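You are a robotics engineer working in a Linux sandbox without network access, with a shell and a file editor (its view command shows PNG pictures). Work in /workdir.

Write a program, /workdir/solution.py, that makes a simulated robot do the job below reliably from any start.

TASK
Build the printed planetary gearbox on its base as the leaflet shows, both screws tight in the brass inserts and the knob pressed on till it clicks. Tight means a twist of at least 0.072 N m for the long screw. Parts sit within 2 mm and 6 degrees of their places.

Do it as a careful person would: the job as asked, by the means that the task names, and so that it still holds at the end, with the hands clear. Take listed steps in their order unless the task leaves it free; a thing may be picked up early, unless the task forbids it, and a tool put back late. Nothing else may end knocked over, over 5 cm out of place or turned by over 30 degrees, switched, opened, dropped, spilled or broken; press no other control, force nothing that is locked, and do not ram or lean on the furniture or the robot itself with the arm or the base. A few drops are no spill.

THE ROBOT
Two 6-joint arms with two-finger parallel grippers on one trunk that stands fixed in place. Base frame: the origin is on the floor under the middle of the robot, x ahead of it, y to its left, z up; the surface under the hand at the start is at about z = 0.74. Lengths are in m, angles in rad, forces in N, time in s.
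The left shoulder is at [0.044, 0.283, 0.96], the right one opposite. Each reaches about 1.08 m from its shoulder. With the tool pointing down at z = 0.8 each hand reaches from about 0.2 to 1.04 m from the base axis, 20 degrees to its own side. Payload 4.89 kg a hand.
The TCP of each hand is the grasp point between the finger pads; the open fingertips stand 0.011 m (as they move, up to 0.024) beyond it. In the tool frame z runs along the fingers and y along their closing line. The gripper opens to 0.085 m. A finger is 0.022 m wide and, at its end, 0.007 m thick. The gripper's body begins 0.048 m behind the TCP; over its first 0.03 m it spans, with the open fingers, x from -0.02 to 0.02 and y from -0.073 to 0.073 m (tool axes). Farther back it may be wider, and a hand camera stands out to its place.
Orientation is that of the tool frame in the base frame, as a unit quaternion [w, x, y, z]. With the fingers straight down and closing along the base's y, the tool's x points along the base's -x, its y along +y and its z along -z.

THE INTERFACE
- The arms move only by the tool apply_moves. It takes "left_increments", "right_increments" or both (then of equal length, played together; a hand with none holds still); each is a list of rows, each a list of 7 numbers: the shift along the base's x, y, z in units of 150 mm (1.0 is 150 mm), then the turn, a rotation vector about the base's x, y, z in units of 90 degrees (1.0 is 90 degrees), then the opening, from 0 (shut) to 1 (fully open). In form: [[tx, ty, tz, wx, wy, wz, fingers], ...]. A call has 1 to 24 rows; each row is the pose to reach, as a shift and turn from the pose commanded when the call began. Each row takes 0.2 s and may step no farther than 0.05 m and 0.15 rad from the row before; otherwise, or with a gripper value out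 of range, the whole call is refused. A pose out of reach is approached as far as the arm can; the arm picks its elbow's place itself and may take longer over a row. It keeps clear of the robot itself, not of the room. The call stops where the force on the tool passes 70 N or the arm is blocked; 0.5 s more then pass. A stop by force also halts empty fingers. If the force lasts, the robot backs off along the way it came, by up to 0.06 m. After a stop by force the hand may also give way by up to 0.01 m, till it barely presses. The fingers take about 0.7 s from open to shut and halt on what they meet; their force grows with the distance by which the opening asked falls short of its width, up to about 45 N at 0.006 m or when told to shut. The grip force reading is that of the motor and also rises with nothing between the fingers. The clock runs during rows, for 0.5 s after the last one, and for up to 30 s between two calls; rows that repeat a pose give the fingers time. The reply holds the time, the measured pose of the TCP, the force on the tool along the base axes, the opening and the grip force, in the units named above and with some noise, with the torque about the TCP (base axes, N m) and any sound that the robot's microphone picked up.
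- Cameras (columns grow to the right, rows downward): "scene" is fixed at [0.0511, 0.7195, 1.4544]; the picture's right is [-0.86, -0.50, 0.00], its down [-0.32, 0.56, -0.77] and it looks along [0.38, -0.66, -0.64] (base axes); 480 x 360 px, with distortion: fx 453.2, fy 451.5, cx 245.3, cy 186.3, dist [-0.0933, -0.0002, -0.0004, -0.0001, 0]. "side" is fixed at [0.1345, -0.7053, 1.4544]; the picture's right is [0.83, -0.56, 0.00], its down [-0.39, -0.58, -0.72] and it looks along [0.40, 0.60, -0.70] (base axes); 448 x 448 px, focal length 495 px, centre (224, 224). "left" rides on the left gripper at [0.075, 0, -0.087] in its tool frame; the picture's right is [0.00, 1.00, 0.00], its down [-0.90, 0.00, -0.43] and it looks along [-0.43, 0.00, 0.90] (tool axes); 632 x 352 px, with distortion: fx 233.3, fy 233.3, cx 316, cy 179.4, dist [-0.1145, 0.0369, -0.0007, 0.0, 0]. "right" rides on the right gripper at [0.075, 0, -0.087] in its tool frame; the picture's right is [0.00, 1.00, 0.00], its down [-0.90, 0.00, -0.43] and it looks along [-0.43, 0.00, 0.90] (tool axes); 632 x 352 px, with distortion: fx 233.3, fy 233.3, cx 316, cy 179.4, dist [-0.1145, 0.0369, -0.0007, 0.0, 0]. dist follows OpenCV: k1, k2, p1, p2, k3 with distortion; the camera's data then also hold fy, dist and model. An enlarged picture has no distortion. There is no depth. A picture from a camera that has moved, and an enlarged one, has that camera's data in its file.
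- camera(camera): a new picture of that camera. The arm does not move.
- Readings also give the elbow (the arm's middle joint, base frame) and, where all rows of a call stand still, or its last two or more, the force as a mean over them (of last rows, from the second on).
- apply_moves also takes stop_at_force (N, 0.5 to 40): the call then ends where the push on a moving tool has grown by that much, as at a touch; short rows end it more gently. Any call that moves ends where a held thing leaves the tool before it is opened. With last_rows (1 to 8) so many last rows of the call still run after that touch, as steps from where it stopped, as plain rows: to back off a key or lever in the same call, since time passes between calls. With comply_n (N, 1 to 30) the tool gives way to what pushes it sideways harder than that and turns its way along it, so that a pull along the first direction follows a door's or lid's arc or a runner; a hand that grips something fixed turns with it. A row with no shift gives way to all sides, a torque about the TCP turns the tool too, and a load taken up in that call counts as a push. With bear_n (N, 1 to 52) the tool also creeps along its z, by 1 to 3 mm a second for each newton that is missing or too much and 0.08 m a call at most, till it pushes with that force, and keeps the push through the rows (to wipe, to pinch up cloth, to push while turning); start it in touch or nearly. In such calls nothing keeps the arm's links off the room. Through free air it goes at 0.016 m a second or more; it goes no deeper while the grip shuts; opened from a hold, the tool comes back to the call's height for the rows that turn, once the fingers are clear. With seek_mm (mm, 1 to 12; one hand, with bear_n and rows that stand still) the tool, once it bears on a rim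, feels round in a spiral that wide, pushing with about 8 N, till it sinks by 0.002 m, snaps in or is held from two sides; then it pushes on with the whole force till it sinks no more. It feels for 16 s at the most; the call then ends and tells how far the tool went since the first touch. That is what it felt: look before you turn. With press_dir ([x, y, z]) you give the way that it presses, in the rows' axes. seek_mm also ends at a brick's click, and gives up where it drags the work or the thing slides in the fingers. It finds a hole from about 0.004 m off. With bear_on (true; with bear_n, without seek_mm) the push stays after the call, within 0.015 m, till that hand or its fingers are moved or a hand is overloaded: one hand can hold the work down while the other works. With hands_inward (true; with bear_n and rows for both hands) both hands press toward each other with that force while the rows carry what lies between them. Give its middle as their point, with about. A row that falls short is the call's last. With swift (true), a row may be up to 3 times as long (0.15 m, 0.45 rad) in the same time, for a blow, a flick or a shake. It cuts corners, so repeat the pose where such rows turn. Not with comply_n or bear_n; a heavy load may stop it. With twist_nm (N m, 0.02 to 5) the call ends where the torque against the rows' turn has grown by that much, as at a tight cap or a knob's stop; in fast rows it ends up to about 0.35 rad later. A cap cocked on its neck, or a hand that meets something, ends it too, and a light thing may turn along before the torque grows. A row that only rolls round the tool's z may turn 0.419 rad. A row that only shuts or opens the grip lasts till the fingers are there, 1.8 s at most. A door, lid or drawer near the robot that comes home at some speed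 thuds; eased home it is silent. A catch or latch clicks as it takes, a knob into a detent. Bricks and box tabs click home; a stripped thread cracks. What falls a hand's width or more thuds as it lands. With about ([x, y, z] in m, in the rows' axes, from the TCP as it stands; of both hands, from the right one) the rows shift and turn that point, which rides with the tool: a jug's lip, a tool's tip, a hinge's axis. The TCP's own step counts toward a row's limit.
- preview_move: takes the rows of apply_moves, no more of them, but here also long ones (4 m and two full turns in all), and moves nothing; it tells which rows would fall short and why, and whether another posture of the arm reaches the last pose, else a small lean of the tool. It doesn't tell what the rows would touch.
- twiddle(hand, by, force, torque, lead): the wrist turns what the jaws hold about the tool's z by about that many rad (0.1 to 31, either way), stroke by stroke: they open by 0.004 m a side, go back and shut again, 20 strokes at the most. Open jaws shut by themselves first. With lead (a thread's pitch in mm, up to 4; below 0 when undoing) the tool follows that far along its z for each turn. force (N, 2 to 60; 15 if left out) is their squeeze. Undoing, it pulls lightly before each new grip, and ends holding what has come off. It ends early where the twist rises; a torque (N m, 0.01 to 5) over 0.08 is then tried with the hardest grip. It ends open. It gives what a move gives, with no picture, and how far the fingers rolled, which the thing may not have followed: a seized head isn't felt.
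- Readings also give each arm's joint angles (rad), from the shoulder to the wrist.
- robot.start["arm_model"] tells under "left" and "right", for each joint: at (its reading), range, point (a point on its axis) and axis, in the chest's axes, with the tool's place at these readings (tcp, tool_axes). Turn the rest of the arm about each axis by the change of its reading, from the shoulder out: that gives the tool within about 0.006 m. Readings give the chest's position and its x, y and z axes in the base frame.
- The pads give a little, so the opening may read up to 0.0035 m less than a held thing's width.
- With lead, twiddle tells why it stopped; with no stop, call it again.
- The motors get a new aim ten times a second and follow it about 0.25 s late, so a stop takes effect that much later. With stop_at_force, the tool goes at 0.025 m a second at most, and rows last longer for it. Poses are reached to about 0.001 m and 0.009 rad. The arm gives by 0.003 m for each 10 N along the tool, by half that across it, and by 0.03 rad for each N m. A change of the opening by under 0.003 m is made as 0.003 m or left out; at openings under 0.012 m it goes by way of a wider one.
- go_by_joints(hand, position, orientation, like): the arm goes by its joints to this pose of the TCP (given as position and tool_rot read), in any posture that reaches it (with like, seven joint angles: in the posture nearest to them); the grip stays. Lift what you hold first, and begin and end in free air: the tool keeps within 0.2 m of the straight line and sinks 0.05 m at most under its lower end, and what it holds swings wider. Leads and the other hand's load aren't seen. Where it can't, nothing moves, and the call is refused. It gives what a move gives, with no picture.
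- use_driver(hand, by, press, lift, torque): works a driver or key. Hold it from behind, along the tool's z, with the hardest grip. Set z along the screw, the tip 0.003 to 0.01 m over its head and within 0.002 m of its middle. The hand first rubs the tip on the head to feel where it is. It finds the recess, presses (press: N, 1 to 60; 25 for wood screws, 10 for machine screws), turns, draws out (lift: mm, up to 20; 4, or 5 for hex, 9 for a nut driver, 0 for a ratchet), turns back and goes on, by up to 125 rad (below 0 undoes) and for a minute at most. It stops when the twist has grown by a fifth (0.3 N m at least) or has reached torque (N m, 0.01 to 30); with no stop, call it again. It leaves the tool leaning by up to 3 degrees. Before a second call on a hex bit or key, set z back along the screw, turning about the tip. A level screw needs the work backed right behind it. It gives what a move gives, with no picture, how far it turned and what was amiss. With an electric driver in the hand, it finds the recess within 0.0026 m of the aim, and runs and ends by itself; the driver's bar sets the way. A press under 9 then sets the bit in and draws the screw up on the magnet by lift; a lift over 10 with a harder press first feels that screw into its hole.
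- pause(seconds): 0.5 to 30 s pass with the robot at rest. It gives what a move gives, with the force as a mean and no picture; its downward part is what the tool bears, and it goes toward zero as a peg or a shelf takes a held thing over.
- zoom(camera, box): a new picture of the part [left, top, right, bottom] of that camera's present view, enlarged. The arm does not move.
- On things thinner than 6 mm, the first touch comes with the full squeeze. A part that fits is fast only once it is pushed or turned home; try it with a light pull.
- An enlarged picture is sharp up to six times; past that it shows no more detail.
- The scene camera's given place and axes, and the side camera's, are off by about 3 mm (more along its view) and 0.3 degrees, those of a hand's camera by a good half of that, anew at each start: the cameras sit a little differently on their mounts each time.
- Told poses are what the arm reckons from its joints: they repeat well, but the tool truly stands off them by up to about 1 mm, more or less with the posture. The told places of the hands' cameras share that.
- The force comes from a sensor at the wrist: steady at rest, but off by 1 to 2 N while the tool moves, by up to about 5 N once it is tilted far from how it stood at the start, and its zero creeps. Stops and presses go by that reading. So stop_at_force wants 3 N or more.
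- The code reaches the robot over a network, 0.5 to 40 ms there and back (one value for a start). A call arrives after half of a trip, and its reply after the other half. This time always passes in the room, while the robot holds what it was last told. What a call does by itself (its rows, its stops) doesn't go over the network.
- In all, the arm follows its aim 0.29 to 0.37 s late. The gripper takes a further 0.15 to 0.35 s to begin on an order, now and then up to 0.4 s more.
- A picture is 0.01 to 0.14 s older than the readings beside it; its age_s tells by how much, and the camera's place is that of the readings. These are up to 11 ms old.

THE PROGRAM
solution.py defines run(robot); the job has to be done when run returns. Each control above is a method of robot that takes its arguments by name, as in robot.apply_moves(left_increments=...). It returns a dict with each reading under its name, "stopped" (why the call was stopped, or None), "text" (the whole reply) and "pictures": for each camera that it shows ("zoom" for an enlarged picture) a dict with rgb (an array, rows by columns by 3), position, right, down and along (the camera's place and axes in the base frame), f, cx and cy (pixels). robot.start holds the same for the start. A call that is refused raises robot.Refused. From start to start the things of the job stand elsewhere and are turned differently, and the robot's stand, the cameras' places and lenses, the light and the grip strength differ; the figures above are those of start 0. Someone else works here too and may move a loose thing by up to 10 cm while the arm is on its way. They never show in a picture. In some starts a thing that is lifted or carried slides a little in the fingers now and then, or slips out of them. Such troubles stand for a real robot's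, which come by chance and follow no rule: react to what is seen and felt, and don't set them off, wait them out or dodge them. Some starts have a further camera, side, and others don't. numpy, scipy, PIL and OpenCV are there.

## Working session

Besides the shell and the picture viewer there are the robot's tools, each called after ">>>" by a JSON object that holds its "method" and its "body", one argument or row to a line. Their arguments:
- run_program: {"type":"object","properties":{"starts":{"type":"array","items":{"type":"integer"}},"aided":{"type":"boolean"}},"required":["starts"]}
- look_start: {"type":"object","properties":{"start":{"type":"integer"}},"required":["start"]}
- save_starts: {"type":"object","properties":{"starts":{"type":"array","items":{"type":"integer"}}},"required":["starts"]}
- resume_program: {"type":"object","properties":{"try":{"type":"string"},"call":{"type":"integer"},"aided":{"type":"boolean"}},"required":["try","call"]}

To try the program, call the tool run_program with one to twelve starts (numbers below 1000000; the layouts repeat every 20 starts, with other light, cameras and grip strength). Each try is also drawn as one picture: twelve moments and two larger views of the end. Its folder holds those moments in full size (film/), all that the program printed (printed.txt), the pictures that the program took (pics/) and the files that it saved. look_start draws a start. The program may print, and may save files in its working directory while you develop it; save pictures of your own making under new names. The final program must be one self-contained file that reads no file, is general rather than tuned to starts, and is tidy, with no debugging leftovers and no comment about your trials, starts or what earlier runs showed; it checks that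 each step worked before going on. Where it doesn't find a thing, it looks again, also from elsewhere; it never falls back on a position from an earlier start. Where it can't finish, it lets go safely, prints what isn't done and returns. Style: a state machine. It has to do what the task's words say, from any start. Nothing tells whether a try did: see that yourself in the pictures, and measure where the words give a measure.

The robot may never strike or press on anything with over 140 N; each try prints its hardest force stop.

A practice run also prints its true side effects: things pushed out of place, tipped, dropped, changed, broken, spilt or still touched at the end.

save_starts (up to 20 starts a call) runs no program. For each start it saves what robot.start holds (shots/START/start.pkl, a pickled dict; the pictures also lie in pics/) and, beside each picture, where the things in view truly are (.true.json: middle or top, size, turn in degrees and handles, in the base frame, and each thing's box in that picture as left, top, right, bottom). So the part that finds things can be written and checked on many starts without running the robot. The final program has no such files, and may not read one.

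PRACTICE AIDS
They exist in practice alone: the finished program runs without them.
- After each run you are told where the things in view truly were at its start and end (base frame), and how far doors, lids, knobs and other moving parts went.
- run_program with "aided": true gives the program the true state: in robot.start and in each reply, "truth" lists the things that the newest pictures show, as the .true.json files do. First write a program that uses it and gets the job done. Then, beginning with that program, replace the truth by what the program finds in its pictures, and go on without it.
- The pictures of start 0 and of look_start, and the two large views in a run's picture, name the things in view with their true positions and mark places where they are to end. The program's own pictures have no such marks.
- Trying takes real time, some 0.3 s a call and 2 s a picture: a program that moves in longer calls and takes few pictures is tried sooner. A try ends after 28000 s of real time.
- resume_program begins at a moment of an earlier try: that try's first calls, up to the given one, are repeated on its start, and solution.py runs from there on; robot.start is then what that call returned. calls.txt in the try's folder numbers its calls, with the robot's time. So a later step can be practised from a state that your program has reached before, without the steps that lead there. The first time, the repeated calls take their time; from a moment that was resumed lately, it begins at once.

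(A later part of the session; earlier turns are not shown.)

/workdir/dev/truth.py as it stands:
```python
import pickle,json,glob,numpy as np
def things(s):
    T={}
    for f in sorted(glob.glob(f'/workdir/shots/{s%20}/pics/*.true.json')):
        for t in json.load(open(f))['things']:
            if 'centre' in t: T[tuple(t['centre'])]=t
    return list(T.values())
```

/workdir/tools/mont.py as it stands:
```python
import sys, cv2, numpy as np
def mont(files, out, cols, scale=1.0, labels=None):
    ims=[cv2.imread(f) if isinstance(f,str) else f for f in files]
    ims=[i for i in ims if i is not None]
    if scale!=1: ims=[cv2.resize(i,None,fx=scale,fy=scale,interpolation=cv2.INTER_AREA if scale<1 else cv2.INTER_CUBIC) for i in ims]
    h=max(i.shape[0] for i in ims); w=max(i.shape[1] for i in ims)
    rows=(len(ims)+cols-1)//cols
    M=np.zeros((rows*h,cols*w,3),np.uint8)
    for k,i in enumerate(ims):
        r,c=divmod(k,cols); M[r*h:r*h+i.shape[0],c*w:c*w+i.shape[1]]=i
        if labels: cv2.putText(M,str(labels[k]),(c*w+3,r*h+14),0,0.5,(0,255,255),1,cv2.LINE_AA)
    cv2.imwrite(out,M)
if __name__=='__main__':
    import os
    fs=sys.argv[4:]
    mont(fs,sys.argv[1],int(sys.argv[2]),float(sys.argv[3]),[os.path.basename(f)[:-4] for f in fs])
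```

```bash
cd /workdir && cat src/j_build.py
```

```text
# ---------------------------------------------------------------- the job

HOVER = 0.075
TOOTH = np.pi / 6
BIT = UP * 5 * MM          # the bit's point in the driver's frame
SCREW_HEAD = Shape().cylinder(4.5, 61, 64, ANY).rim(4.5, 64).rim(3.6, 65)
PATIENCE = 9               # troubles in one step before the job is given up


def cramp(room):
    """The cost of having only that much room."""
    return 12 * MM / room if room > 0 else 25 - room / MM


def grip_styles(kind):
    """The ways in which the pads may lie on a thing, the plainest first: cost, and the tool in the thing's frame."""
    full, styles = kind.middle[2] - kind.tips, []
    for angle in np.arange(-24, 25) * 0.125:
        margins = [0.011] + [margin for margin in (0.007, 0.0045, 0.003, 0.0016) if angle]
        for margin, side in {(margin, side * (margin < 0.011)) for margin in margins for side in (-1, 1)}:
            depth = full if margin == 0.011 else min(full, margin)
            tool = pose(kind.middle) @ lean(angle) @ DOWN @ shift(side * (0.011 - margin), 0, depth - tip_length(kind.width))
            corners = carry(tool, [(x, 0, tip_length(kind.width)) for x in (-0.011, 0.011)])
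            beyond = max(kind.tips - corners[:, 2].min(), 0)
            styles.append((10 * abs(angle) + 0.6 * beyond / MM + 0.5 * (0.011 / margin - 1), tool))
    return sorted(styles, key=lambda style: style[0])


class Builder(Bench):
    """The state machine. Each state is a method that returns the name of the next state."""

    def __init__(self, robot):
        super().__init__(robot)
        self.index = 0
        self.troubles = 0
        self.part = None       # the thing being worked with
        self.approach = None   # the tool pose that grips it
        self.goal = None       # its pose when it is home
        self.early = 0.0       # how far above that the hand has to let it go
        self.entrance = None   # its pose just before it goes in
        self.failed = []       # tool poses that did not work
        self.tight = []        # screws that are tight
        self.steadying = False

    @property
    def step(self):
        return STEPS[self.index]

    def run(self, state="survey"):
        while state:
            try:
                state = getattr(self, state)()
            except (Trouble, self.robot.Refused) as trouble:
                print(f"{self.step.name}: {trouble}")
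                self.troubles += 1
                state = "recover" if self.troubles < PATIENCE else "give_up"

    # ------------------------------------------------------------ learning the table

    def survey(self):
        self.right.rise(max(1.12 - self.right.aim[2, 3], 0), 0.04)
        survey = self.take_survey(0.03 * (self.troubles % 3))
        self.fixtures, self.loose = {}, []
        bases = survey.find(BASE)
        self.find_fixtures(survey)
        if not bases or len(self.fixtures) < 3:
            raise Trouble("the base or a stand of the kit is not to be seen")
        self.base = Thing(BASE, bases[0])
        self.find_parts(survey)
        self.room = Room(survey, self.things())
        for hand in (self.right, self.left):
            self.calibrate(hand)
        self.first_survey = survey
        return "choose"

    def search(self):
        if not self.hunt(self.part, 0.04 * (self.troubles % 2 == 0)):
            raise Trouble("it is not to be seen")
        return "choose"

    # ------------------------------------------------------------ taking a part

    def grip_width(self, kind):
        return max(kind.width + (12 if kind.period else 8) * MM, 14 * MM)

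    def frames(self, thing):
        """The thing's pose, turned about its axis in the ways in which the jaws can close on it."""
        kind, place = thing.kind, thing.place
        if kind is DRIVER and tilt_of(place) < 0.5:
            return [place @ spin(angle) for angle in np.arange(4) * np.pi / 2 if abs((place @ spin(angle))[1, 0]) > 0.6]
        if kind.period == np.pi / 2:
            frames = [place @ spin(angle) for angle in np.arange(4) * np.pi / 2]
        else:
            level = np.arctan2(place[2, 1], place[2, 0]) if tilt_of(place) > 0.01 else 0
            frames = [place @ spin(level + angle) for angle in np.arange(24) * np.pi / 12]
        return [frame for frame in frames if abs(frame[2, 1]) < 0.4]

    def best_grasp(self, thing, hands, near=None):
        """The cost, hand and tool pose of the best way to grip a thing."""
        heights, width, frames = self.heights(thing), self.grip_width(thing.kind), self.frames(thing)
        best = np.inf, None, None
        for style_cost, style in grip_styles(thing.kind):
            if style_cost > best[0]:
                break
            for frame, hand in itertools.product(frames, hands):
                tool = frame @ style
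                cost = style_cost + 10 * abs(frame[2, 1]) + 2 * (hand is not self.hand) + (hand is self.left)
                if tool[2, 2] > -0.45 or cost > best[0]:
                    continue
                cost += 0.5 * abs(hand.heading(tool) + 0.3 * hand.side)
                cost += 6 * sum(np.linalg.norm(tool - other) < 0.5 and apart(tool, other) < 0.03 for other in self.failed)
                cost += 0 if near is None else 8 * np.linalg.norm(tool - near)
                if cost < best[0] and hand.reaches(tool) and hand.reaches(tool @ shift(z=-HOVER)):
                    cost += cramp(min(self.room.clearance(heights, hand.body(tool @ shift(z=-back), opening))
                                      for back, opening in ((0, width), (0.015, width), (0.04, width))))
                    best = min(best, (cost, hand, tool), key=lambda option: option[0])
        return best

    def choose(self):
        if self.index == len(STEPS):
            return "finish"
        kind = self.step.kind
        parts = [thing for thing in self.loose if thing.kind is kind]
        if not parts:
            parts = [Thing(kind, shift(0.45, -0.2, TABLE))]
            parts[0].lost = True
            self.loose += parts
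        self.part = next((thing for thing in parts if thing.lost), None)
        if self.part:
            return "search"
        plans, hands = [], [self.right] if kind is DRIVER else [self.left, self.right]
        for thing in parts:
            flips = int(kind.either_way and tilt_of(thing.place) > 1.2)
            for thing.place in [thing.place] + [thing.place @ shift(z=kind.height) @ lean(np.pi)] * flips:
                plans.append((*self.best_grasp(thing, hands), thing, thing.place))
        _, hand, self.approach, self.part, self.part.place = min(plans, key=lambda plan: plan[0])
        if hand is None:
            raise Trouble("no hand reaches it")
        self.use(hand)
        return "pick"

    def measure_part(self):
        """Measures the part from above and from where the hand will come."""
        hand, part, kind = self.hand, self.part, self.part.kind
        in_hole = not kind.stands and tilt_of(part.place) < 0.2
        blinds = [thing.blind for thing in (self.base, *self.built, self.fixtures[RACK]) if in_hole]
        span = 1.4 * (kind.width if tilt_of(part.place) < 0.2 else kind.size) + 0.03
        views = [self.look_at(part.top if in_hole else part.centre, hand.heading(self.approach), span, blinds=blinds)]
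        self.travel(hand, self.approach @ shift(z=-HOVER))
        views.append(hand.look(part.middle, span + kind.height / 3, blinds))
        doubt = doubts(5, 3, 0.01 if in_hole else 0.3, 0.1 if kind.period or tilt_of(part.place) > 0.2 else 0)
        place, share = locate(kind, views, part.place, doubt)
        if share < kind.sure:
            part.lost = True
            raise Trouble("it is not where it was")
        part.place = upright(place @ pose(kind.middle)) @ pose(-kind.middle) if tilt_of(place) < 0.1 else place
        if kind.teeth:
            part.place = to_tooth(kind, views, part.place)

    def pick(self):
        hand, part, kind = self.hand, self.part, self.part.kind
        hand.opening = self.grip_width(kind)
        self.failed.append(self.approach)
        self.measure_part()
        self.failed.pop()
        tool = self.best_grasp(part, [hand], self.approach)[2]
        if tool is None:
            raise Trouble("the hand does not reach it")
        self.failed.append(tool)
        hull = carry(inverse(tool) @ part.place, kind.hull)
        near = tool @ shift(z=-min(tip_length(kind.width) - hull[:, 2].min() + 4 * MM, HOVER))
        hand.go(near)
        hand.settle(near, UP * tip_length(kind.width), 0.5 * MM)
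        if not hand.go(shift(*(hand.aim - near)[:2, 3]) @ tool, step=3 * MM, stop_at_force=5):
            if np.linalg.norm((hand.tool - tool)[:3, 3]) > 1.8 * MM:
                raise Trouble("the fingers met something")
        hand.set_fingers(kind.width - 3 * MM if kind is BEARING else 0)
        if not max(kind.width - 4 * MM, hand.opening + 1.5 * MM) < hand.width < kind.width + 2 * MM:
            part.lost = True
            raise Trouble("the fingers did not close on it")
        self.failed.pop()
        hand.load, hand.grasp = part, inverse(hand.tool) @ part.place
        hand.grasp[1, 3] -= carry(hand.grasp, kind.middle)[1]
        hand.rise(0.04 if kind.stands else 0.075, 8 * MM)
        self.measure_grasp()
        return "carry"

    def measure_grasp(self):
        """Measures how the part sits in the fingers; it may have slid or turned in them."""
        hand, kind = self.hand, self.part.kind
        held = hand.held
        if kind is DRIVER:
            views = [hand.look(carry(held, UP * z), span) for z, span in ((0.215, 0.075), (0.03, 0.06))]
        else:
            views = [hand.look(carry(held, UP * kind.height / 2), kind.width * 1.1 + kind.height * 0.7 + 0.02)]
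        turned = 0.1 if kind.period or tilt_of(held) > 0.2 else 0
        place, share = fit(kind.shape, views, held, doubts(0.6, 4, 0.03, turned), pivot=kind.middle)
        if share < 0.65:
            grip = hand.tool @ pose(carry(hand.grasp, kind.middle))
            places = [grip @ lean(angle) @ inverse(grip) @ held for angle in np.arange(-12, 13) * 0.04]
            slides = np.array([(x, 0, z) for x in range(-9, 10) for z in range(-12, 19)]) * MM @ hand.tool[:3, :3].T
            for start in best_of(kind.shape, views, places, slides, 1.2 * MM, 3):
                other, better = fit(kind.shape, views, start, doubts(1, 4, 0.03, turned), pivot=kind.middle)
                if better > share + 0.08:
                    place, share = other, better
        if share < 0.7 * kind.sure:
            raise Trouble("it is not clear how it sits in the fingers")
        hand.grasp = inverse(hand.tool) @ place

    # ------------------------------------------------------------ building it in

    def seat_of(self, step):
        if step.kind is DRIVER:
            return shift(*self.fixtures[BLOCK].place[:2, 3], TABLE) @ spin(yaw_of(self.part.place))
        x, y = np.multiply(PINS[step.spot] if step.kind is PLANET else step.spot, MM)
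        if step.kind is PLANET:
            x, y, _ = carry(inverse(self.base.place) @ self.last(*CARRIERS).place, (x, y, 0))
        return self.base.place @ shift(x, y, step.seat)

    def turns_at(self, step):
        """The poses at its seat that the step's part may take. Gears are turned so that their teeth mesh."""
        seat, kind = self.seat_of(step), step.kind
        first, pitch = 0, np.pi / 2 if kind.period == np.pi / 2 else np.pi / 24
        if kind in (PLANET, MIDDLE_CARRIER, SUN):
            driven = yaw_of(inverse(self.base.place) @ self.last(*CARRIERS).place)
            first, pitch = (TOOTH / 2 - 2 * driven if kind is PLANET else 4 * driven), TOOTH
        return [seat @ spin(first + angle) for angle in np.arange(0, 2 * np.pi - 1e-6, pitch)]

    def free_width(self):
        return max(self.part.kind.width + 5 * MM, 12.5 * MM)

    def best_goal(self, goals, slack, extra_cost):
        """Of poses for the held part the one that suits the hand best: cost, pose, and how early to let go."""
        hand, heights, best = self.hand, self.heights(), (np.inf, None, 0)
        for goal, early in itertools.product(goals, np.linspace(0, slack, 6)):
            tool = shift(z=early) @ goal @ inverse(hand.grasp)
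            cost = 0.5 * abs(hand.heading(tool) + 0.3 * hand.side) + 6 * early / slack + extra_cost(goal)
            if cost < best[0] and hand.reaches(tool) and hand.reaches(shift(z=0.1) @ tool):
                cost += cramp(self.room.clearance(heights, hand.body(shift(z=0.5 * MM) @ tool, self.free_width())))
                best = min(best, (cost, goal, early), key=lambda option: option[0])
        return best

    def awkwardness(self, goal):
        """The middle carrier's pins are kept away from the dowels; the driver goes back as it stood."""
        if self.part.kind is MIDDLE_CARRIER:
            return 8 * abs(wrap(yaw_of(inverse(self.base.place) @ goal) - np.pi / 4 - np.pi / 6, np.pi / 3))
        if self.part.kind is DRIVER:
            return 10 * abs(yaw_of(inverse(self.part.place) @ goal))
        return 0

    def hover_over(self, goal, height):
        """Holds the part above a pose, so far back that the camera sees both."""
        hand = self.hand
        back = min(self.part.kind.width / 2 + 11 * MM, 0.04)
        self.travel(hand, self.clear_above(hand, shift(z=height) @ goal @ inverse(hand.grasp) @ shift(-back)))
        self.measure_grasp()

    def measure_carrier(self, view):
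        top, count = self.last(*CARRIERS), self.step.spot
        shape = top.kind.shape
        for pin in range(count):
            shape = shape.plus(PLANET.shape, np.r_[PINS[pin], 0] * MM + UP * (top.kind.height - 11 * MM))
        top.place, _ = locate(top.kind, [view], top.place, doubts(2, 0.1, 0.002, 0.5), 2 * MM, shape)
        for pin in range(count):
            self.built[pin - count].place = self.seat_of(STEPS[self.index - count + pin])

    def dowel_drift(self, view):
        """How far the dowels' tops stand from where they would if the dowels did not lean in their holes."""
        view.blinds += [thing.blind for thing in (self.base, *self.built) if thing.kind in (BASE, RING)]
        drifts = []
        for dowel in (thing for thing in self.built if thing.kind is DOWEL):
            place, share = fit(DOWEL.shape, [view], dowel.place, doubts(0.1, 0.3, 0.02), pivot=UP * 0.01)
            drifts.append((carry(place, UP * DOWEL.height) - dowel.top) * (1, 1, 0) * (share > 0.4))
        return np.mean(drifts, axis=0)

    def carry(self):
        hand, step, kind = self.hand, self.step, self.part.kind
        leaning = np.arccos(np.clip(-hand.grasp[2, 2], -1, 1))
        if kind is DRIVER and leaning < 0.12 and len(self.tight) < len(INSERTS):
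            return "drive" if self.steadying else "steady"
        cost, self.goal, self.early = self.best_goal(self.turns_at(step), 0.85 * step.slack, self.awkwardness)
        if kind.stands and leaning > 0.1 and (cost > 25 or (kind.teeth and leaning > 0.6)):
            return "set_down"
        if self.goal is None:
            raise Trouble("the hand does not reach its place")
        self.hover_over(self.goal, step.entry + 0.045)
        drift = np.zeros(3)
        if kind is DRIVER:
            block = self.fixtures[BLOCK]
            place, share = locate(BLOCK, [hand.look_past(block.top, 0.1)], block.place, doubts(3, 0.1, 0, 0.03), 8 * MM)
            if share < BLOCK.sure:
                raise Trouble("the block is not where it was")
            block.place = place
        else:
            view = self.measure_stack(hand)
            if kind is PLANET:
                self.measure_carrier(view)
            elif kind in (RING, COVER):
                drift = self.dowel_drift(view)
        self.goal = min(self.turns_at(step), key=lambda goal: np.linalg.norm(goal - self.goal))
        self.entrance = shift(*drift[:2], step.entry + 3 * MM) @ self.goal
        return "insert"

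    def wiggle(self, home, radius, phase):
        """Feels about for the way in, leaning lightly on what is in the way."""
        hand = self.hand
        press = shift(z=hand.tool[2, 3] - 1.0 * MM - home[2, 3]) @ home
        pivot = pose((press @ hand.grasp)[:3, 3])
        hand.play([shift(*(radius * np.sin(t / 2) * np.array([np.cos(2 * t + phase), np.sin(2 * t + phase)])))
                   @ pivot @ spin(self.step.twist * np.sin(t)) @ inverse(pivot) @ press
                   for t in np.linspace(0, 2 * np.pi, 24)])

    def insert(self):
        hand, step = self.hand, self.step
        above = self.entrance @ inverse(hand.grasp)
        if not hand.go(above, step=0.01, stop_at_force=5):
            raise Trouble("it met something on the way down")
        hand.settle(above, hand.grasp[:3, 3], 0.35 * MM)
        depth = self.early - (5 * MM if self.early == 0 or step.press else 2 * MM)
        home = shift(*(hand.aim - above)[:2, 3], depth) @ self.goal @ inverse(hand.grasp)
        enough = step.slack if step.press else min(step.slack, self.early + 1.3 * MM)
        for attempt in range(5):
            hand.go(home, step=1.5 * MM, stop_at_force=5)
            if (hand.held - self.goal)[2, 3] < enough:
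                return "release"
            if step.kind is BEARING and attempt == 2:
                hand.bear(8, 4, seek_mm=2)
                hand.go(hand.tool)
            elif attempt < 4:
                self.wiggle(home, (0.6 + 0.4 * attempt) * MM, 2 * attempt + self.troubles)
        raise Trouble("it does not go in")

    def let_go(self):
        hand = self.hand
        hand.load = hand.grasp = None
        hand.set_fingers(self.free_width())
        hand.rise(0.03, 8 * MM)

    def release(self):
        self.part.place = self.goal
        self.let_go()
        return "press" if self.step.press else "check"

    def press(self):
        hand, part = self.hand, self.part
        down = pointing_down(part.top + UP * tip_length(12.5 * MM), hand.heading(hand.aim))
        hand.opening = 12.5 * MM
        hand.go(shift(z=0.03) @ down, shift(z=8 * MM) @ down, step=8 * MM)
        hand.go(shift(z=-5 * MM) @ down, step=1.5 * MM, stop_at_force=5)
        hand.bear(self.step.press)
        if part.kind is KNOB and not hand.heard:
            hand.bear(50)
        hand.go(shift(z=0.03) @ down, step=0.01)
        return "check"

    def check(self):
        """Makes sure that the part is home, from a second side too if the first look leaves a doubt."""
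        hand, part, kind = self.hand, self.part, self.part.kind
        blinds = [thing.blind for thing in (self.base, *self.built, self.fixtures[BLOCK])]
        span, doubt = kind.width * 1.3 + 0.03, doubts(0.3, 3, 0.02, 0.3 if kind.period else 0)
        hand.rise(0.03)
        views = [hand.look(part.top, span, blinds)]
        for yaw in (0.8, -0.8, None):
            place, share = locate(kind, views, part.place, doubt, 2 * MM)
            is_home = share > 0.6 * kind.sure and abs((place - part.place)[2, 3]) < 1.6 * MM and tilt_of(place) < 0.07
            if is_home or yaw is None:
                break
            views.append(self.look_at(part.top, yaw, span, 0.0, blinds))
            doubt[:2] = 1 * MM
        if not is_home:
            part.lost = True
            raise Trouble("it does not sit in its place")
        if kind in CARRIERS:
            part.place = upright(place)
        if kind is DRIVER and len(self.tight) < len(INSERTS):
            return "choose"
        if kind is not DRIVER:
            self.loose.remove(part)
            self.built.append(part)
        self.index, self.troubles, self.failed, hand.heard = self.index + 1, 0, [], ""
        return "choose"

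    def set_down(self):
        """Puts the part on a free spot of the table, as upright as the hand can, to be gripped anew."""
        hand, part = self.hand, self.part
        spot = self.room.free_spot(self.heights(), (0.42, 0.1 * hand.side))
        frame = hand.grasp @ spin(np.arctan2(-hand.grasp[1, 0], hand.grasp[1, 1]))
        leaning = np.arctan2(-frame[2, 0], -frame[2, 2])
        goals = [shift(*spot[:2]) @ spin(yaw) @ lean(tilt * np.sign(leaning)) @ inverse(frame) @ hand.grasp
                 for tilt in np.arange(0, abs(leaning) + 0.01, 0.15) for yaw in np.arange(12) * np.pi / 6]
        goals = [shift(z=TABLE - carry(goal, part.kind.hull)[:, 2].min()) @ goal for goal in goals]
        _, goal, early = self.best_goal(goals, 5 * MM, lambda goal: 9 * tilt_of(goal))
        if goal is None:
            raise Trouble("there is no place to put it down")
        self.travel(hand, self.clear_above(hand, shift(z=0.02) @ goal @ inverse(hand.grasp)))
        hand.go(shift(z=early - 2 * MM) @ goal @ inverse(hand.grasp), step=2 * MM, stop_at_force=4)
        part.place, part.lost = goal, True
        self.let_go()
        return "search"

    # ------------------------------------------------------------ tightening

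    def steady(self):
        """Stands the left hand's fingertips on the base plate, so that the driver cannot spin the gearbox."""
        hand, heights, options = self.left, self.heights(), []
        toward = unit((hand.shoulder - self.base.top) * (1, 1, 0) + (0, 0.3, 0))
        for quarter, angle in itertools.product(range(4), (0.6, 0.75, 0.5)):
            out, width = ((0.055, 0.044), (0.039, 0.074))[quarter % 2]
            side = self.base.place @ spin(quarter * np.pi / 2)
            tool = side @ shift(-out, 0, 0.01) @ lean(-angle) @ DOWN @ shift(-0.011, 0, -tip_length(width))
            if hand.reaches(tool) and hand.reaches(shift(z=0.1) @ tool):
                cost = cramp(self.room.clearance(heights, hand.body(shift(z=2 * MM) @ tool, width)))
                cost += 4 * side[:3, 0] @ toward + 3 * abs(angle - 0.6)
                cost += 6 * sum(np.linalg.norm(tool - other) < 0.5 for other in self.failed)
                options.append((cost, inverse(self.base.place) @ tool, width))
        if not options:
            raise Trouble("the left hand cannot hold the base")
        _, stance, hand.opening = min(options, key=lambda option: option[0])
        self.steadying = True
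        self.failed.append(self.base.place @ stance)
        self.travel(hand, self.clear_above(hand, shift(z=0.06) @ self.base.place @ stance @ shift(z=-0.05)))
        self.measure_stack(hand)
        tool = self.base.place @ stance
        hand.go(shift(z=0.01) @ tool @ shift(z=-0.05), shift(z=0.01) @ tool, step=0.01, stop_at_force=6)
        hand.go(shift(z=-5 * MM) @ tool, step=2 * MM, stop_at_force=5)
        if np.linalg.norm((hand.tool - tool)[:3, 3]) > 4 * MM:
            raise Trouble("the left hand did not get to the base plate")
        hand.bear(22, bear_on=True)
        return "drive"

    def stop_steadying(self):
        if self.steadying:
            hand = self.left
            hand.go(shift(z=0.01) @ hand.tool, shift(z=0.05) @ hand.tool @ shift(z=-0.06), step=0.01)
            self.park(hand)
            self.steadying = False

    def drive(self):
        hand = self.right
        screw = next(thing for thing in self.built if thing.kind is SCREW and thing not in self.tight)
        wanted = pointing_down((0, 0, 0), np.pi / 2 * np.sign(hand.heading(hand.aim))) @ hand.grasp
        bearing = spin(yaw_of(wanted)) @ pose(-BIT)
        self.hover_over(pose(screw.top) @ bearing, 0.03)
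        self.measure_stack(hand)
        place, share = locate(SCREW, [hand.look_past(screw.top, 0.05)], screw.place, doubts(1, 0.3), 2 * MM, SCREW_HEAD)
        head = carry(place, UP * SCREW.height) if share > SCREW.sure else screw.top
        above = pose(head + UP * 6 * MM) @ bearing @ inverse(hand.grasp)
        hand.go(shift(z=0.02) @ above, above, step=0.01)
        hand.settle(above, carry(hand.grasp, BIT), 0.4 * MM)
        reply = self.robot.use_driver(hand=hand.name, by=60, press=14, lift=4, torque=0.3)
        hand.read(reply)
        hand.aim = hand.tool
        hand.rise(0.03, 0.01)
        self.tight.append(screw)
        screw.place = shift(z=-4 * MM) @ screw.place
        if len(self.tight) == len(INSERTS):
            self.stop_steadying()
        return "carry"

    # ------------------------------------------------------------ when things go wrong, and the end

    def recover(self):
        hand = self.hand
        if self.first_survey is None:
            return "survey"
        if not hand.load and hand.opening < self.grip_width(self.step.kind):
            hand.set_fingers(self.grip_width(self.step.kind))
        if hand.load:
            hand.rise(max(self.step.entry + 5 * MM + self.step.seat + TABLE - hand.held[2, 3], 0), 4 * MM)
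        else:
            hand.go(hand.aim @ shift(z=-0.04), step=0.01)
        self.stop_steadying()
        if self.base.lost:
            self.find_stack()
        if hand.load:
            return "set_down" if self.troubles % 3 == 0 and hand.load.kind.stands else "carry"
        return "choose"

    def give_up(self):
        if self.troubles < PATIENCE + 2:
            self.stop_steadying()
            if self.hand.load:
                self.set_down()
        return "finish" if self.troubles < PATIENCE + 4 else "report"

    def finish(self):
        self.park(self.hand)
        return "report"

    def report(self):
        left = [step.name for step in STEPS[self.index:]]
        print("Not done: " + "; ".join(left) if left else "The gearbox is built.")


def run(robot):
    Builder(robot).run()
```

```bash
cd /workdir && cat dev/wrap.py dev/fake.py && cat tools/lg.sh tools/tr.sh tools/p.py tools/ed.py
```

```text
"""dev wrapper: logs calls and fits, saves overlays and the state at every transition"""
import sys, os, time, pickle, traceback, io, copyreg
sys.path.insert(0,'/workdir/dev')
import dv; from dv import G, np, cv2, show, overlay, mont
class Proxy:
    def __init__(s,robot,n=0): s._r=robot; s.n=n; s.start=robot.start; s.Refused=robot.Refused; s.t=0
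    def __getattr__(s,name):
        f=getattr(s._r,name)
        def call(**k):
            r=f(**k); s.n+=1; s.t=r.get('t',s.t)
            extra=[l for l in r['text'].split('\n') if l and not l.startswith(('t:','left','right','chest'))]
            extra=[l for l in extra if 'by as much as was asked' not in l]
            if name!='zoom' and extra: print('      #%d %s: %s'%(s.n,name,' | '.join(extra)[:400]))
            return r
        return call
KINDS={v.name:v for v in vars(G).values() if isinstance(v,G.Kind)}
class Pick(pickle.Pickler):
    def persistent_id(s,o):
        if isinstance(o,Proxy): return 'robot'
        if isinstance(o,G.Kind): return 'kind:'+o.name
        if isinstance(o,G.Room):
            if not hasattr(o,'_file'):
                o._file='room%d.pkl'%s.n; pickle.dump({k:v for k,v in vars(o).items()},open(o._file,'wb'))
            return 'room:'+o._file
        if isinstance(o,G.Survey):
            if not hasattr(o,'_file'):
                o._file='survey%d.pkl'%s.n
                for v in o.views: v.softened={}
                pickle.dump(o.views,open(o._file,'wb'))
            return 'surv:'+o._file
def unpick(path,robot):
    class U(pickle.Unpickler):
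        def persistent_load(s,p):
            if p=='robot': return robot
            if p.startswith('kind:'): return KINDS[p[5:]]
            if p.startswith('surv:'): return G.Survey(pickle.load(open(os.path.join(os.path.dirname(path),p[5:]),'rb')))
            r=G.Room.__new__(G.Room); r.__dict__.update(pickle.load(open(os.path.join(os.path.dirname(path),p[5:]),'rb'))); del r._file; return r
    return U(open(path,'rb')).load()
def instrument(R,verbose=1):
    shots=[]; depth=[0]
    def logged(name,fn,get):
        def f(*a,**k):
            depth[0]+=1
            try: out=fn(*a,**k)
            finally: depth[0]-=1
            if depth[0]==0:
                shape,views,place=get(a,k); caller=sys._getframe(1).f_code.co_name
                d=(out[0][:3,3]-place[:3,3])*1e3
                print('    %-14s #%d %s share %.2f  moved %5.2f %5.2f %5.2f'%(caller,R.n,show(out[0]),out[1],*d))
                for v in views[-2:]:
                    im=overlay(v,shape,out[0],crop=250); cv2.putText(im,'%d %s %.2f'%(R.n,caller[:13],out[1]),(2,12),0,0.42,(0,255,255),1,cv2.LINE_AA); shots.append(im)
            return out
        return f
    def quiet(fn):
        def f(*a,**k):
            depth[0]+=1
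            try: return fn(*a,**k)
            finally: depth[0]-=1
        return f
    G.fit=logged('fit',G.fit,lambda a,k:(a[0],a[1],a[2]))
    G.locate=logged('locate',G.locate,lambda a,k:(k.get('shape') or (a[5] if len(a)>5 else a[0].shape),a[1],a[2]))
    G.rummage=logged('rummage',G.rummage,lambda a,k:(a[0].shape,a[1],G.pose(a[2])))
    G.calibrate=quiet(G.calibrate); G.Survey.measure=quiet(G.Survey.measure)
    play=G.Hand.play
    def logplay(s,poses,**o):
        ok=False
        try:
            ok=play(s,poses,**o); return ok
        finally:
            f=sys._getframe(1); names=[]
            while f and len(names)<2 and f.f_code.co_filename.endswith('_all.py'): names.append(f.f_code.co_name); f=f.f_back
            if verbose>1 or (verbose and (o or not ok or 'travel' not in names)) :
                e=(s.tool[:3,3]-poses[-1][:3,3])*1e3
                print('      %-20s #%d %s %s err %5.1f %5.1f %5.1f F %5.1f %5.1f %5.1f w %.1f %s'%('<'.join(names),R.n,s.name[0],show(s.tool@G.DOWN),*e,*s.force,s.width*1e3,'' if ok else 'STOP'))
    G.Hand.play=logplay
    return shots
def main(robot,resume=None,stop=None,verbose=1,hook=None):
    out=sys.stdout; sys.stdout=open('log.txt','w',buffering=1); err=''
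    print(os.getcwd()); R=Proxy(robot); shots=instrument(R,verbose); t0=time.time(); c0=time.process_time()
    if resume:
        state,B,R.n=unpick(resume,R)
    else: state,B='survey',G.Builder(R)
    if hook: state=hook(B,state) or state
    for name,fn in list(vars(G.Builder).items()):
        if name in STATES:
            def mk(name,fn):
                def f(self):
                    if stop and stop(self,name): raise KeyboardInterrupt
                    with open('state%04d.pkl'%R.n,'wb') as fh:
                        p=Pick(fh); p.n=R.n; p.dump((name,self,R.n))
                    print('== %s [%s] call %d t=%.0f real %.0f cpu %.0f'%(name,G.STEPS[min(self.index,len(G.STEPS)-1)].name,R.n,R.t,time.time()-t0,time.process_time()-c0))
                    out=fn(self)
                    if name=='survey':
                        for t in self.things(): print('   ',t.kind.name,show(t.place))
                        for h in (self.right,self.left): print('    mount',h.name,h.mount*1e3)
                    if name=='choose' and out=='pick': print('    plan',self.hand.name,show(self.approach@G.DOWN),'part',show(self.part.place))
                    return out
                return f
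            setattr(G.Builder,name,mk(name,fn))
    try: B.run(state)
    except KeyboardInterrupt: print('stopped as asked')
    except Exception as e: traceback.print_exc(file=sys.stdout); err=repr(e)[:150]
    for k in range(0,len(shots),30): mont(shots[k:k+30],'fits%d.jpg'%(k//30),6)
    msg='END index %d calls %d real %.0f cpu %.0f %s'%(B.index,R.n,time.time()-t0,time.process_time()-c0,err)
    print(msg); sys.stdout=out; print(msg)
STATES=set('survey search choose pick carry insert release press check set_down steady drive recover give_up finish report'.split())
"""kinematic stand-in for the robot: real survey pictures, every later fit returns its prior"""
import sys,os,glob,pickle,time; sys.path.insert(0,'/workdir/dev')
run=sys.argv[1]; os.makedirs('/tmp/fake/'+run,exist_ok=True)
import dv; from dv import G,np,pic,show
import wrap as W
from scipy.spatial.transform import Rotation
os.chdir('/tmp/fake/'+run)
N=int(run.split('start')[-1])
class Refused(Exception): pass
class Fake:
    Refused=Refused
    def __init__(s):
        s.start=pickle.load(open('/workdir/shots/%d/start.pkl'%(N%20),'rb')); s.T={}; s.w={}; s.t=0; s.k=0
        s.pics=sorted(glob.glob('/workdir/runs/%s/pics/*_zoom.png'%run))[:8]; s.seat={}
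        for h in ('left','right'):
            w,x,y,z=s.start[h+'_tool_rot']; s.T[h]=G.pose(s.start[h+'_position'],Rotation.from_quat([x,y,z,w]).as_matrix()); s.w[h]=0.085
            s.seat[h]=G.inverse(s.T[h])@G.camera_pose(s.start['pictures'][h])
    def reply(s):
        r={'t':s.t,'stopped':None,'text':''}
        for h,T in s.T.items():
            x,y,z,w=Rotation.from_matrix(T[:3,:3]).as_quat(); r.update({h+'_tool_rot':[w,x,y,z],h+'_position':T[:3,3].copy(),h+'_width':s.w[h],h+'_force':[0,0,0]})
        return r
    def apply_moves(s,left_increments=None,right_increments=None,**o):
        h='left' if left_increments else 'right'; rows=np.array(left_increments or right_increments); assert 1<=len(rows)<=24
        prev=np.zeros(3),np.eye(3)
        for r in rows:
            cur=r[:3]*0.15,G.turn(r[3:6]*np.pi/2)
            if np.linalg.norm(cur[0]-prev[0])>0.05 or np.linalg.norm(G.turn_vector(cur[1]@prev[1].T))>0.15 or not 0<=r[6]<=1: raise Refused('row too long')
            prev=cur
        T=s.T[h]; s.T[h]=G.pose(T[:3,3]+cur[0],cur[1]@T[:3,:3]); s.t+=0.2*len(rows)+0.5; s.w[h]=rows[-1,6]*0.085
        B=s.B
        if B.steadying and h=='left' and o.get('stop_at_force')==5: s.T[h][2,3]+=0.005
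        if B.part is not None and B.hand.name==h and s.w[h]<B.part.kind.width and (B.hand.load or np.linalg.norm(B.part.middle-s.T[h][:3,3])<0.04): s.w[h]=B.part.kind.width-0.001
        return s.reply()
    def use_driver(s,**k): return s.reply()
    def pause(s,**k): return s.reply()
    def zoom(s,camera,box):
        r=s.reply(); s.k+=1
        if s.k<=8: p=pic(s.pics[s.k-1])
        else:
            C=s.T[camera]@s.seat[camera]; z=632/(box[2]-box[0]); f=233.3*z
            p=dict(position=C[:3,3],right=C[:3,0],down=C[:3,1],along=C[:3,2],f=f,cx=(316-box[0])*z,cy=(179-box[1])*z,rgb=np.zeros((352,632,3),np.uint8))
            if s.k==9: stub()
        r['pictures']={'zoom':p}; return r
def stub():
    G.fit=lambda shape,views,place,*a,**k:(place,0.9); G.locate=lambda kind,views,place,*a,**k:(place,0.9)
    G.to_tooth=lambda k,v,p:p; G.calibrate=lambda v,sh,p:(np.zeros(7),p)
    G.rummage=lambda kind,v,pt,g:(G.shift(*pt[:2],0.74),0.9)
F=Fake()
old=[f for f in sorted(glob.glob('state*.pkl')) if f!='state0000.pkl'][:1] if len(sys.argv)<3 else []
for f in glob.glob('state*.pkl'):
    if f not in old: os.remove(f)
def hook(B,state):
    F.B=B
    if old:
        F.k=99; stub()
        for h in (B.left,B.right): F.T[h.name]=h.tool; F.w[h.name]=h.width
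W.main(F,hook=hook,resume=os.path.abspath(old[0]) if old else None)
#!/bin/bash
# compact log view: RUN [from call] [to call] [width]
grep -v "stopped in row.*force on the tool changed" /workdir/runs/$1/log.txt | grep -v "apply_moves: hardest press\|apply_moves: stops so far: [0-9, a-zN]*$" | grep -v "<take_survey\|go<park" | awk -v a=${2:-0} -v b=${3:-99999} '{ if (match($0,/(#|call )[0-9]+/)) { s=substr($0,RSTART,RLENGTH); gsub(/[^0-9]/,"",s); n=s+0 } if (n>=a && n<=b) print }' | sed 's/  */ /g; s/\[ /[/g; s/the screws tightened and the driver back in its block/DRV/; s/ real [0-9]* cpu [0-9]*//; s/| hardest press[^|]*//; s/stops so far[^|]*//' | cut -c1-${4:-150}
#!/bin/bash
# troubles only
for r in "$@"; do echo "--- $r"; awk '/^==/ {last=$0} /^[a-zA-Z]/ && !/^\/|^END/ {print substr(last,1,70) " >> " $0}' /workdir/runs/$r/log.txt | sed 's/the screws tightened and the driver back in its block/DRV/g; s/\[[^]]*\] //; s/ real.* >>/ >>/' | cut -c1-150; done
import sys; sys.path.insert(0,'/workdir/dev')
from m5 import *
run=sys.argv[1]; calls=list(map(int,sys.argv[2:]))
mont([picof(run,c) for c in calls],'/workdir/v/a.jpg',2,1,calls)
def sub(path,old,new,count=1):
    path='/workdir/src/'+path if '/' not in path else path
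    s=open(path).read(); assert s.count(old)>=1,(path,old); assert count!=1 or s.count(old)==1,('many',path,old); open(path,'w').write(s.replace(old,new))
def between(path,a,b,new):
    """replace from the start of a up to (not including) b; b None = end"""
    path='/workdir/src/'+path if '/' not in path else path
    s=open(path).read(); assert s.count(a)==1,(path,a,s.count(a)); i=s.index(a); j=s.index(b,i+1) if b else len(s); open(path,'w').write(s[:i]+new+s[j:])
```

View /workdir/start0/pics/000_scene.png

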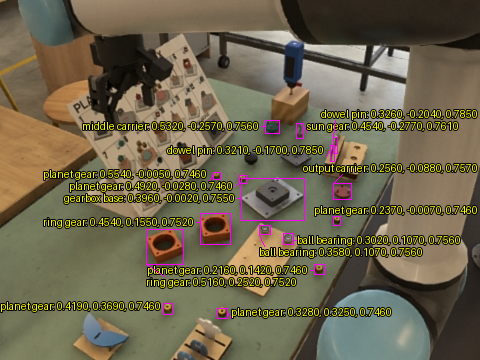

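```bash
cd /workdir && ls runs | tail -30 && cat dev/dv.py && cat dev/t_survey.py dev/m5.py && df -h /workdir | tail -1 && du -sh runs
```

```text
017_start7
017_start8
018_start0
018_start10
018_start11
018_start2
018_start4
018_start6
018_start7
018_start8
019_start0
019_start10
019_start2
019_start20
019_start4
019_start8
020_start0
020_start2
020_start20
020_start4
020_start8
021_start11
022_start40
022_start41
022_start42
022_start43
022_start44
022_start45
022_start48
022_start51
"""dev helpers: load source pieces, saved pictures, overlays"""
import sys, json, glob, os, pickle, types
import numpy as np, cv2
np.set_printoptions(precision=4,suppress=True,linewidth=200)
sys.path.insert(0,'/workdir/tools')
from mont import mont
def source(): return ''.join(open(f).read() for f in sorted(glob.glob('/workdir/src/*.py')))
def module():
    m=types.ModuleType('gearbox'); sys.modules['gearbox']=m
    open('/workdir/dev/_all.py','w').write(source()) if os.access('/workdir/dev',os.W_OK) and os.getcwd().startswith('/workdir') and 'runs' not in os.getcwd() else None
    exec(compile(source(),'/workdir/dev/_all.py','exec'),m.__dict__); return m
G=module()
calR=np.array([0.579,-1.584,0.988,-0.098,0.470,2.677,-0.245])*1e-3
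calL=np.array([0.556,-1.687,1.339,-0.184,-0.639,0.894,3.38])*1e-3
def pic(path):
    d=json.load(open(path[:-4]+'.json')); d['rgb']=cv2.imread(path)[:,:,::-1].copy(); return d
def load(path,cal=np.zeros(7),blinds=()):
    p=pic(path); return G.View(p,cal,blinds)
def overlay(view,shape,place,crop=None,k=2,im=None):
    im=cv2.resize(view.rgb[:,:,::-1],None,fx=k,fy=k,interpolation=cv2.INTER_CUBIC) if im is None else im
    pts,n,px,w=view.match(shape,place,1.8)
    uv=view.project(G.carry(place,pts)); e=np.abs(((uv-px)*n).sum(1))
    al=min(1.5,max(0.6,0.15e-3*view.scale(place[:3,3])))
    for p,ok in zip(uv,(w>0.4)&(e<al)):
        cv2.circle(im,tuple((((p+.5)*k-.5)*16).astype(int)),16,(0,255,0) if ok else (255,0,255),-1,cv2.LINE_AA,4)
    if crop and len(uv):
        c=((uv.min(0)+uv.max(0))/2*k).astype(int); h=int(max((uv.max(0)-uv.min(0)).max()*k*0.62,30))
        im=cv2.resize(cv2.getRectSubPix(im,(2*h,2*h),tuple(map(float,c))),(crop,crop),interpolation=cv2.INTER_AREA)
    elif crop: im=np.zeros((crop,crop,3),np.uint8)
    return im
def ortho(view,place,hx,hy,res,z=0):
    X,Y=np.meshgrid(np.arange(-hx,hx,res),-np.arange(-hy,hy,res))
    uv=view.project(G.carry(place,np.stack([X,Y,0*X+z],-1))).astype(np.float32)
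    return cv2.remap(view.rgb,uv[...,0],uv[...,1],cv2.INTER_CUBIC)[:,:,::-1].copy()
def gridlines(im,hx,hy,res,every=0.01):
    for x in np.arange(-int(hx/every),int(hx/every)+1):
        u=int(round((x*every+hx)/res)); cv2.line(im,(u,0),(u,6),(0,255,255)); cv2.putText(im,str(int(round(x*every*1000))),(u-8,18),0,0.3,(0,255,255))
    for y in np.arange(-int(hy/every),int(hy/every)+1):
        v=int(round((hy-y*every)/res)); cv2.line(im,(0,v),(6,v),(0,255,255)); cv2.putText(im,str(int(round(y*every*1000))),(8,v+3),0,0.3,(0,255,255))
    return im
def show(T): return '[%7.2f %7.2f %7.2f] yaw %6.1f tilt %4.1f'%(*(T[:3,3]*1e3),np.degrees(G.yaw_of(T)),np.degrees(G.tilt_of(T)))
def ray(v,uv): return G.unit(v.camera[:3,:3]@np.r_[(np.array(uv)-v.centre)/v.focal,1])
def tri(obs):
    A=np.zeros((3,3)); b=np.zeros(3)
    for v,uv in obs:
        d=ray(v,uv); M=np.eye(3)-np.outer(d,d); A+=M; b+=M@v.eye
    return np.linalg.solve(A,b)
def fitdims(build,dims,groups,free=(0,1,5),reaches=(6,4,2.5,2,1.8)):
    dims=np.array(dims,float)+0.0031; places=[p for _,p in groups]; nf=len(free); nd=len(dims)
    def mv(p,d):
        e=np.zeros(6); e[list(free)]=d*1e-3; return G.pose(p[:3,3]+e[:3],G.turn(e[3:])@p[:3,:3])
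    for r in list(reaches)+[reaches[-1]]*4:
      for rep in range(2):
        sh=build(*dims); M=[]
        for (views,_),p in zip(groups,places):
            for v in views:
                eye=G.carry(G.inverse(p),v.eye)
                keep=Shape_nohide(sh).edges(eye); vis=~sh.hides(keep[:,:3],eye)&v.shows(G.carry(p,keep[:,:3]))
                pts,n,px,w=v.match(sh,p,r); M.append((v,eye,vis,n,px,w))
        def res(x):
            s=Shape_nohide(build(*x[:nd])); o=[]; k=0
            for gi,((views,_),p) in enumerate(zip(groups,places)):
                q=mv(p,x[nd+nf*gi:nd+nf*gi+nf])
                for _ in views:
                    v,eye,vis,n,px,w=M[k]; k+=1
                    e=s.edges(eye)
                    if len(e)!=len(vis): return None
                    o.append(((v.project(G.carry(q,e[vis,:3]))-px)*n).sum(1))
            return np.concatenate(o)
        x=np.r_[dims,np.zeros(nf*len(groups))]; e0=res(x); J=[]
        for i in range(len(x)):
            for h in (1e-4,-1e-4):
                e=res(x+np.eye(len(x))[i]*h)
                if e is not None: break
            J.append((e-e0)/h)
        J=np.array(J).T; W=np.concatenate([m[5] for m in M]); d=np.zeros(len(x))
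        for _ in range(4):
            w=W/(1+((e0+J@d)/(0.35*r))**2)**2
            d=-np.linalg.solve(J.T@(J*w[:,None])+0.5*np.eye(len(x)),J.T@(e0*w))
        x=x+d; dims=x[:nd]; places=[mv(p,x[nd+nf*i:nd+nf*i+nf]) for i,p in enumerate(places)]
    return dims,places
def Shape_nohide(sh):
    s=G.Shape(); s.lines=sh.lines; s.sides=sh.sides; return s
import sys,time; sys.path.insert(0,'/workdir/dev')
from dv import *
from gearbox import *
from truth import things
KK={'base':(BASE,1,'base'),'bearing':(BEARING,2,'bearing'),'oc':(OUTPUT_CARRIER,1,'output'),'mc':(MIDDLE_CARRIER,1,'middle'),'planet':(PLANET,6,'planet'),'ring':(RING,2,'ring'),'sun':(SUN,1,'sun'),'cover':(COVER,1,'cover'),'knob':(KNOB,1,'knob'),'rack':(RACK,1,'rack'),'driver':(DRIVER,1,'driver')}
names=sys.argv[2].split(',') if len(sys.argv)>2 else list(KK)
dirs=sorted(glob.glob(sys.argv[1]))
SS=[(d,Survey([load(f) for f in sorted(glob.glob(d+'/pics/*_zoom.png'))[:8]])) for d in dirs]
ims=[];lab=[]
for n in names:
    K,cnt,tn=KK[n]; out=[]; t0=time.time()
    for d,S in SS:
        s=int(d.split('start')[-1])
        F=S.find(K,cnt); T=np.array([t['centre'] for t in things(s) if tn in t['name']]).reshape(-1,3)
        o=[]
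        for p,q in F[:cnt]:
            c=carry(p,UP*K.height/2); e=np.linalg.norm(T[:,:2]-c[:2],axis=1).min()*1e3 if len(T) else -1
            o.append('%2.0f'%(q*100)+('' if e<5 else '!%.0f'%e)+('t%.0f'%np.degrees(tilt_of(p)) if tilt_of(p)>0.05 else ''))
        out.append('%d:'%s+' '.join(o)+'/%2.0f'%(F[cnt][1]*100 if len(F)>cnt else 0))
        if F:
            p=F[min(cnt,len(F))-1][0]; ims.append(overlay(S.nearest(carry(p,UP*K.height))[0],K.shape,p,crop=140,k=3))
        else: ims.append(np.zeros((140,140,3),np.uint8))
        lab.append(s)
    print(n,'%.1fs'%((time.time()-t0)/len(SS)),' | '.join(out))
mont(ims,'v/o.png',min(len(SS),10),labels=lab)
import sys; sys.path.insert(0,'/workdir/dev')
from dv import *
import re
def mount(run):
    l=[l for l in open(f'/workdir/runs/{run}/log.txt') if 'mount right' in l][0]
    return np.array(re.search(r'\[(.*?)\]',l).group(1).split(),float)*1e-3
def picof(run,call):
    fs=sorted(glob.glob(f'/workdir/runs/{run}/pics/*zoom.png'))
    calls=[int(l.split()[0]) for l in open(f'/workdir/runs/{run}/calls.txt') if 'zoom' in l]
    return fs[len(fs)-len(calls)+calls.index(call)]
def view(run,call): return load(picof(run,call),mount(run))
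if __name__=='__main__':
    ims=[]
    for c in (118,120):
        v=view('017_start4',c); p,_=G.locate(G.PLANET,[v],G.shift(0.5246,-0.1576,0.74),G.doubts(2,0.01,0,0))
        ims.append(gridlines(ortho(v,p,0.011,0.011,0.00003,0.011),0.011,0.011,0.00003,0.002))
    for c in (187,189):
        v=view('017_start0',c); p,_=G.locate(G.RING,[v],G.shift(0.45287,0.15535,0.74)@G.spin(np.radians(43.1)),G.doubts(2,0.01,0,0.02))
        ims.append(gridlines(ortho(v,p,0.033,0.033,0.00009,0.024),0.033,0.033,0.00009,0.005))
    mont(ims,'/tmp/a.jpg',2)
/dev/vda        252G  6.3G   75G   8% /
3.6G	runs
```

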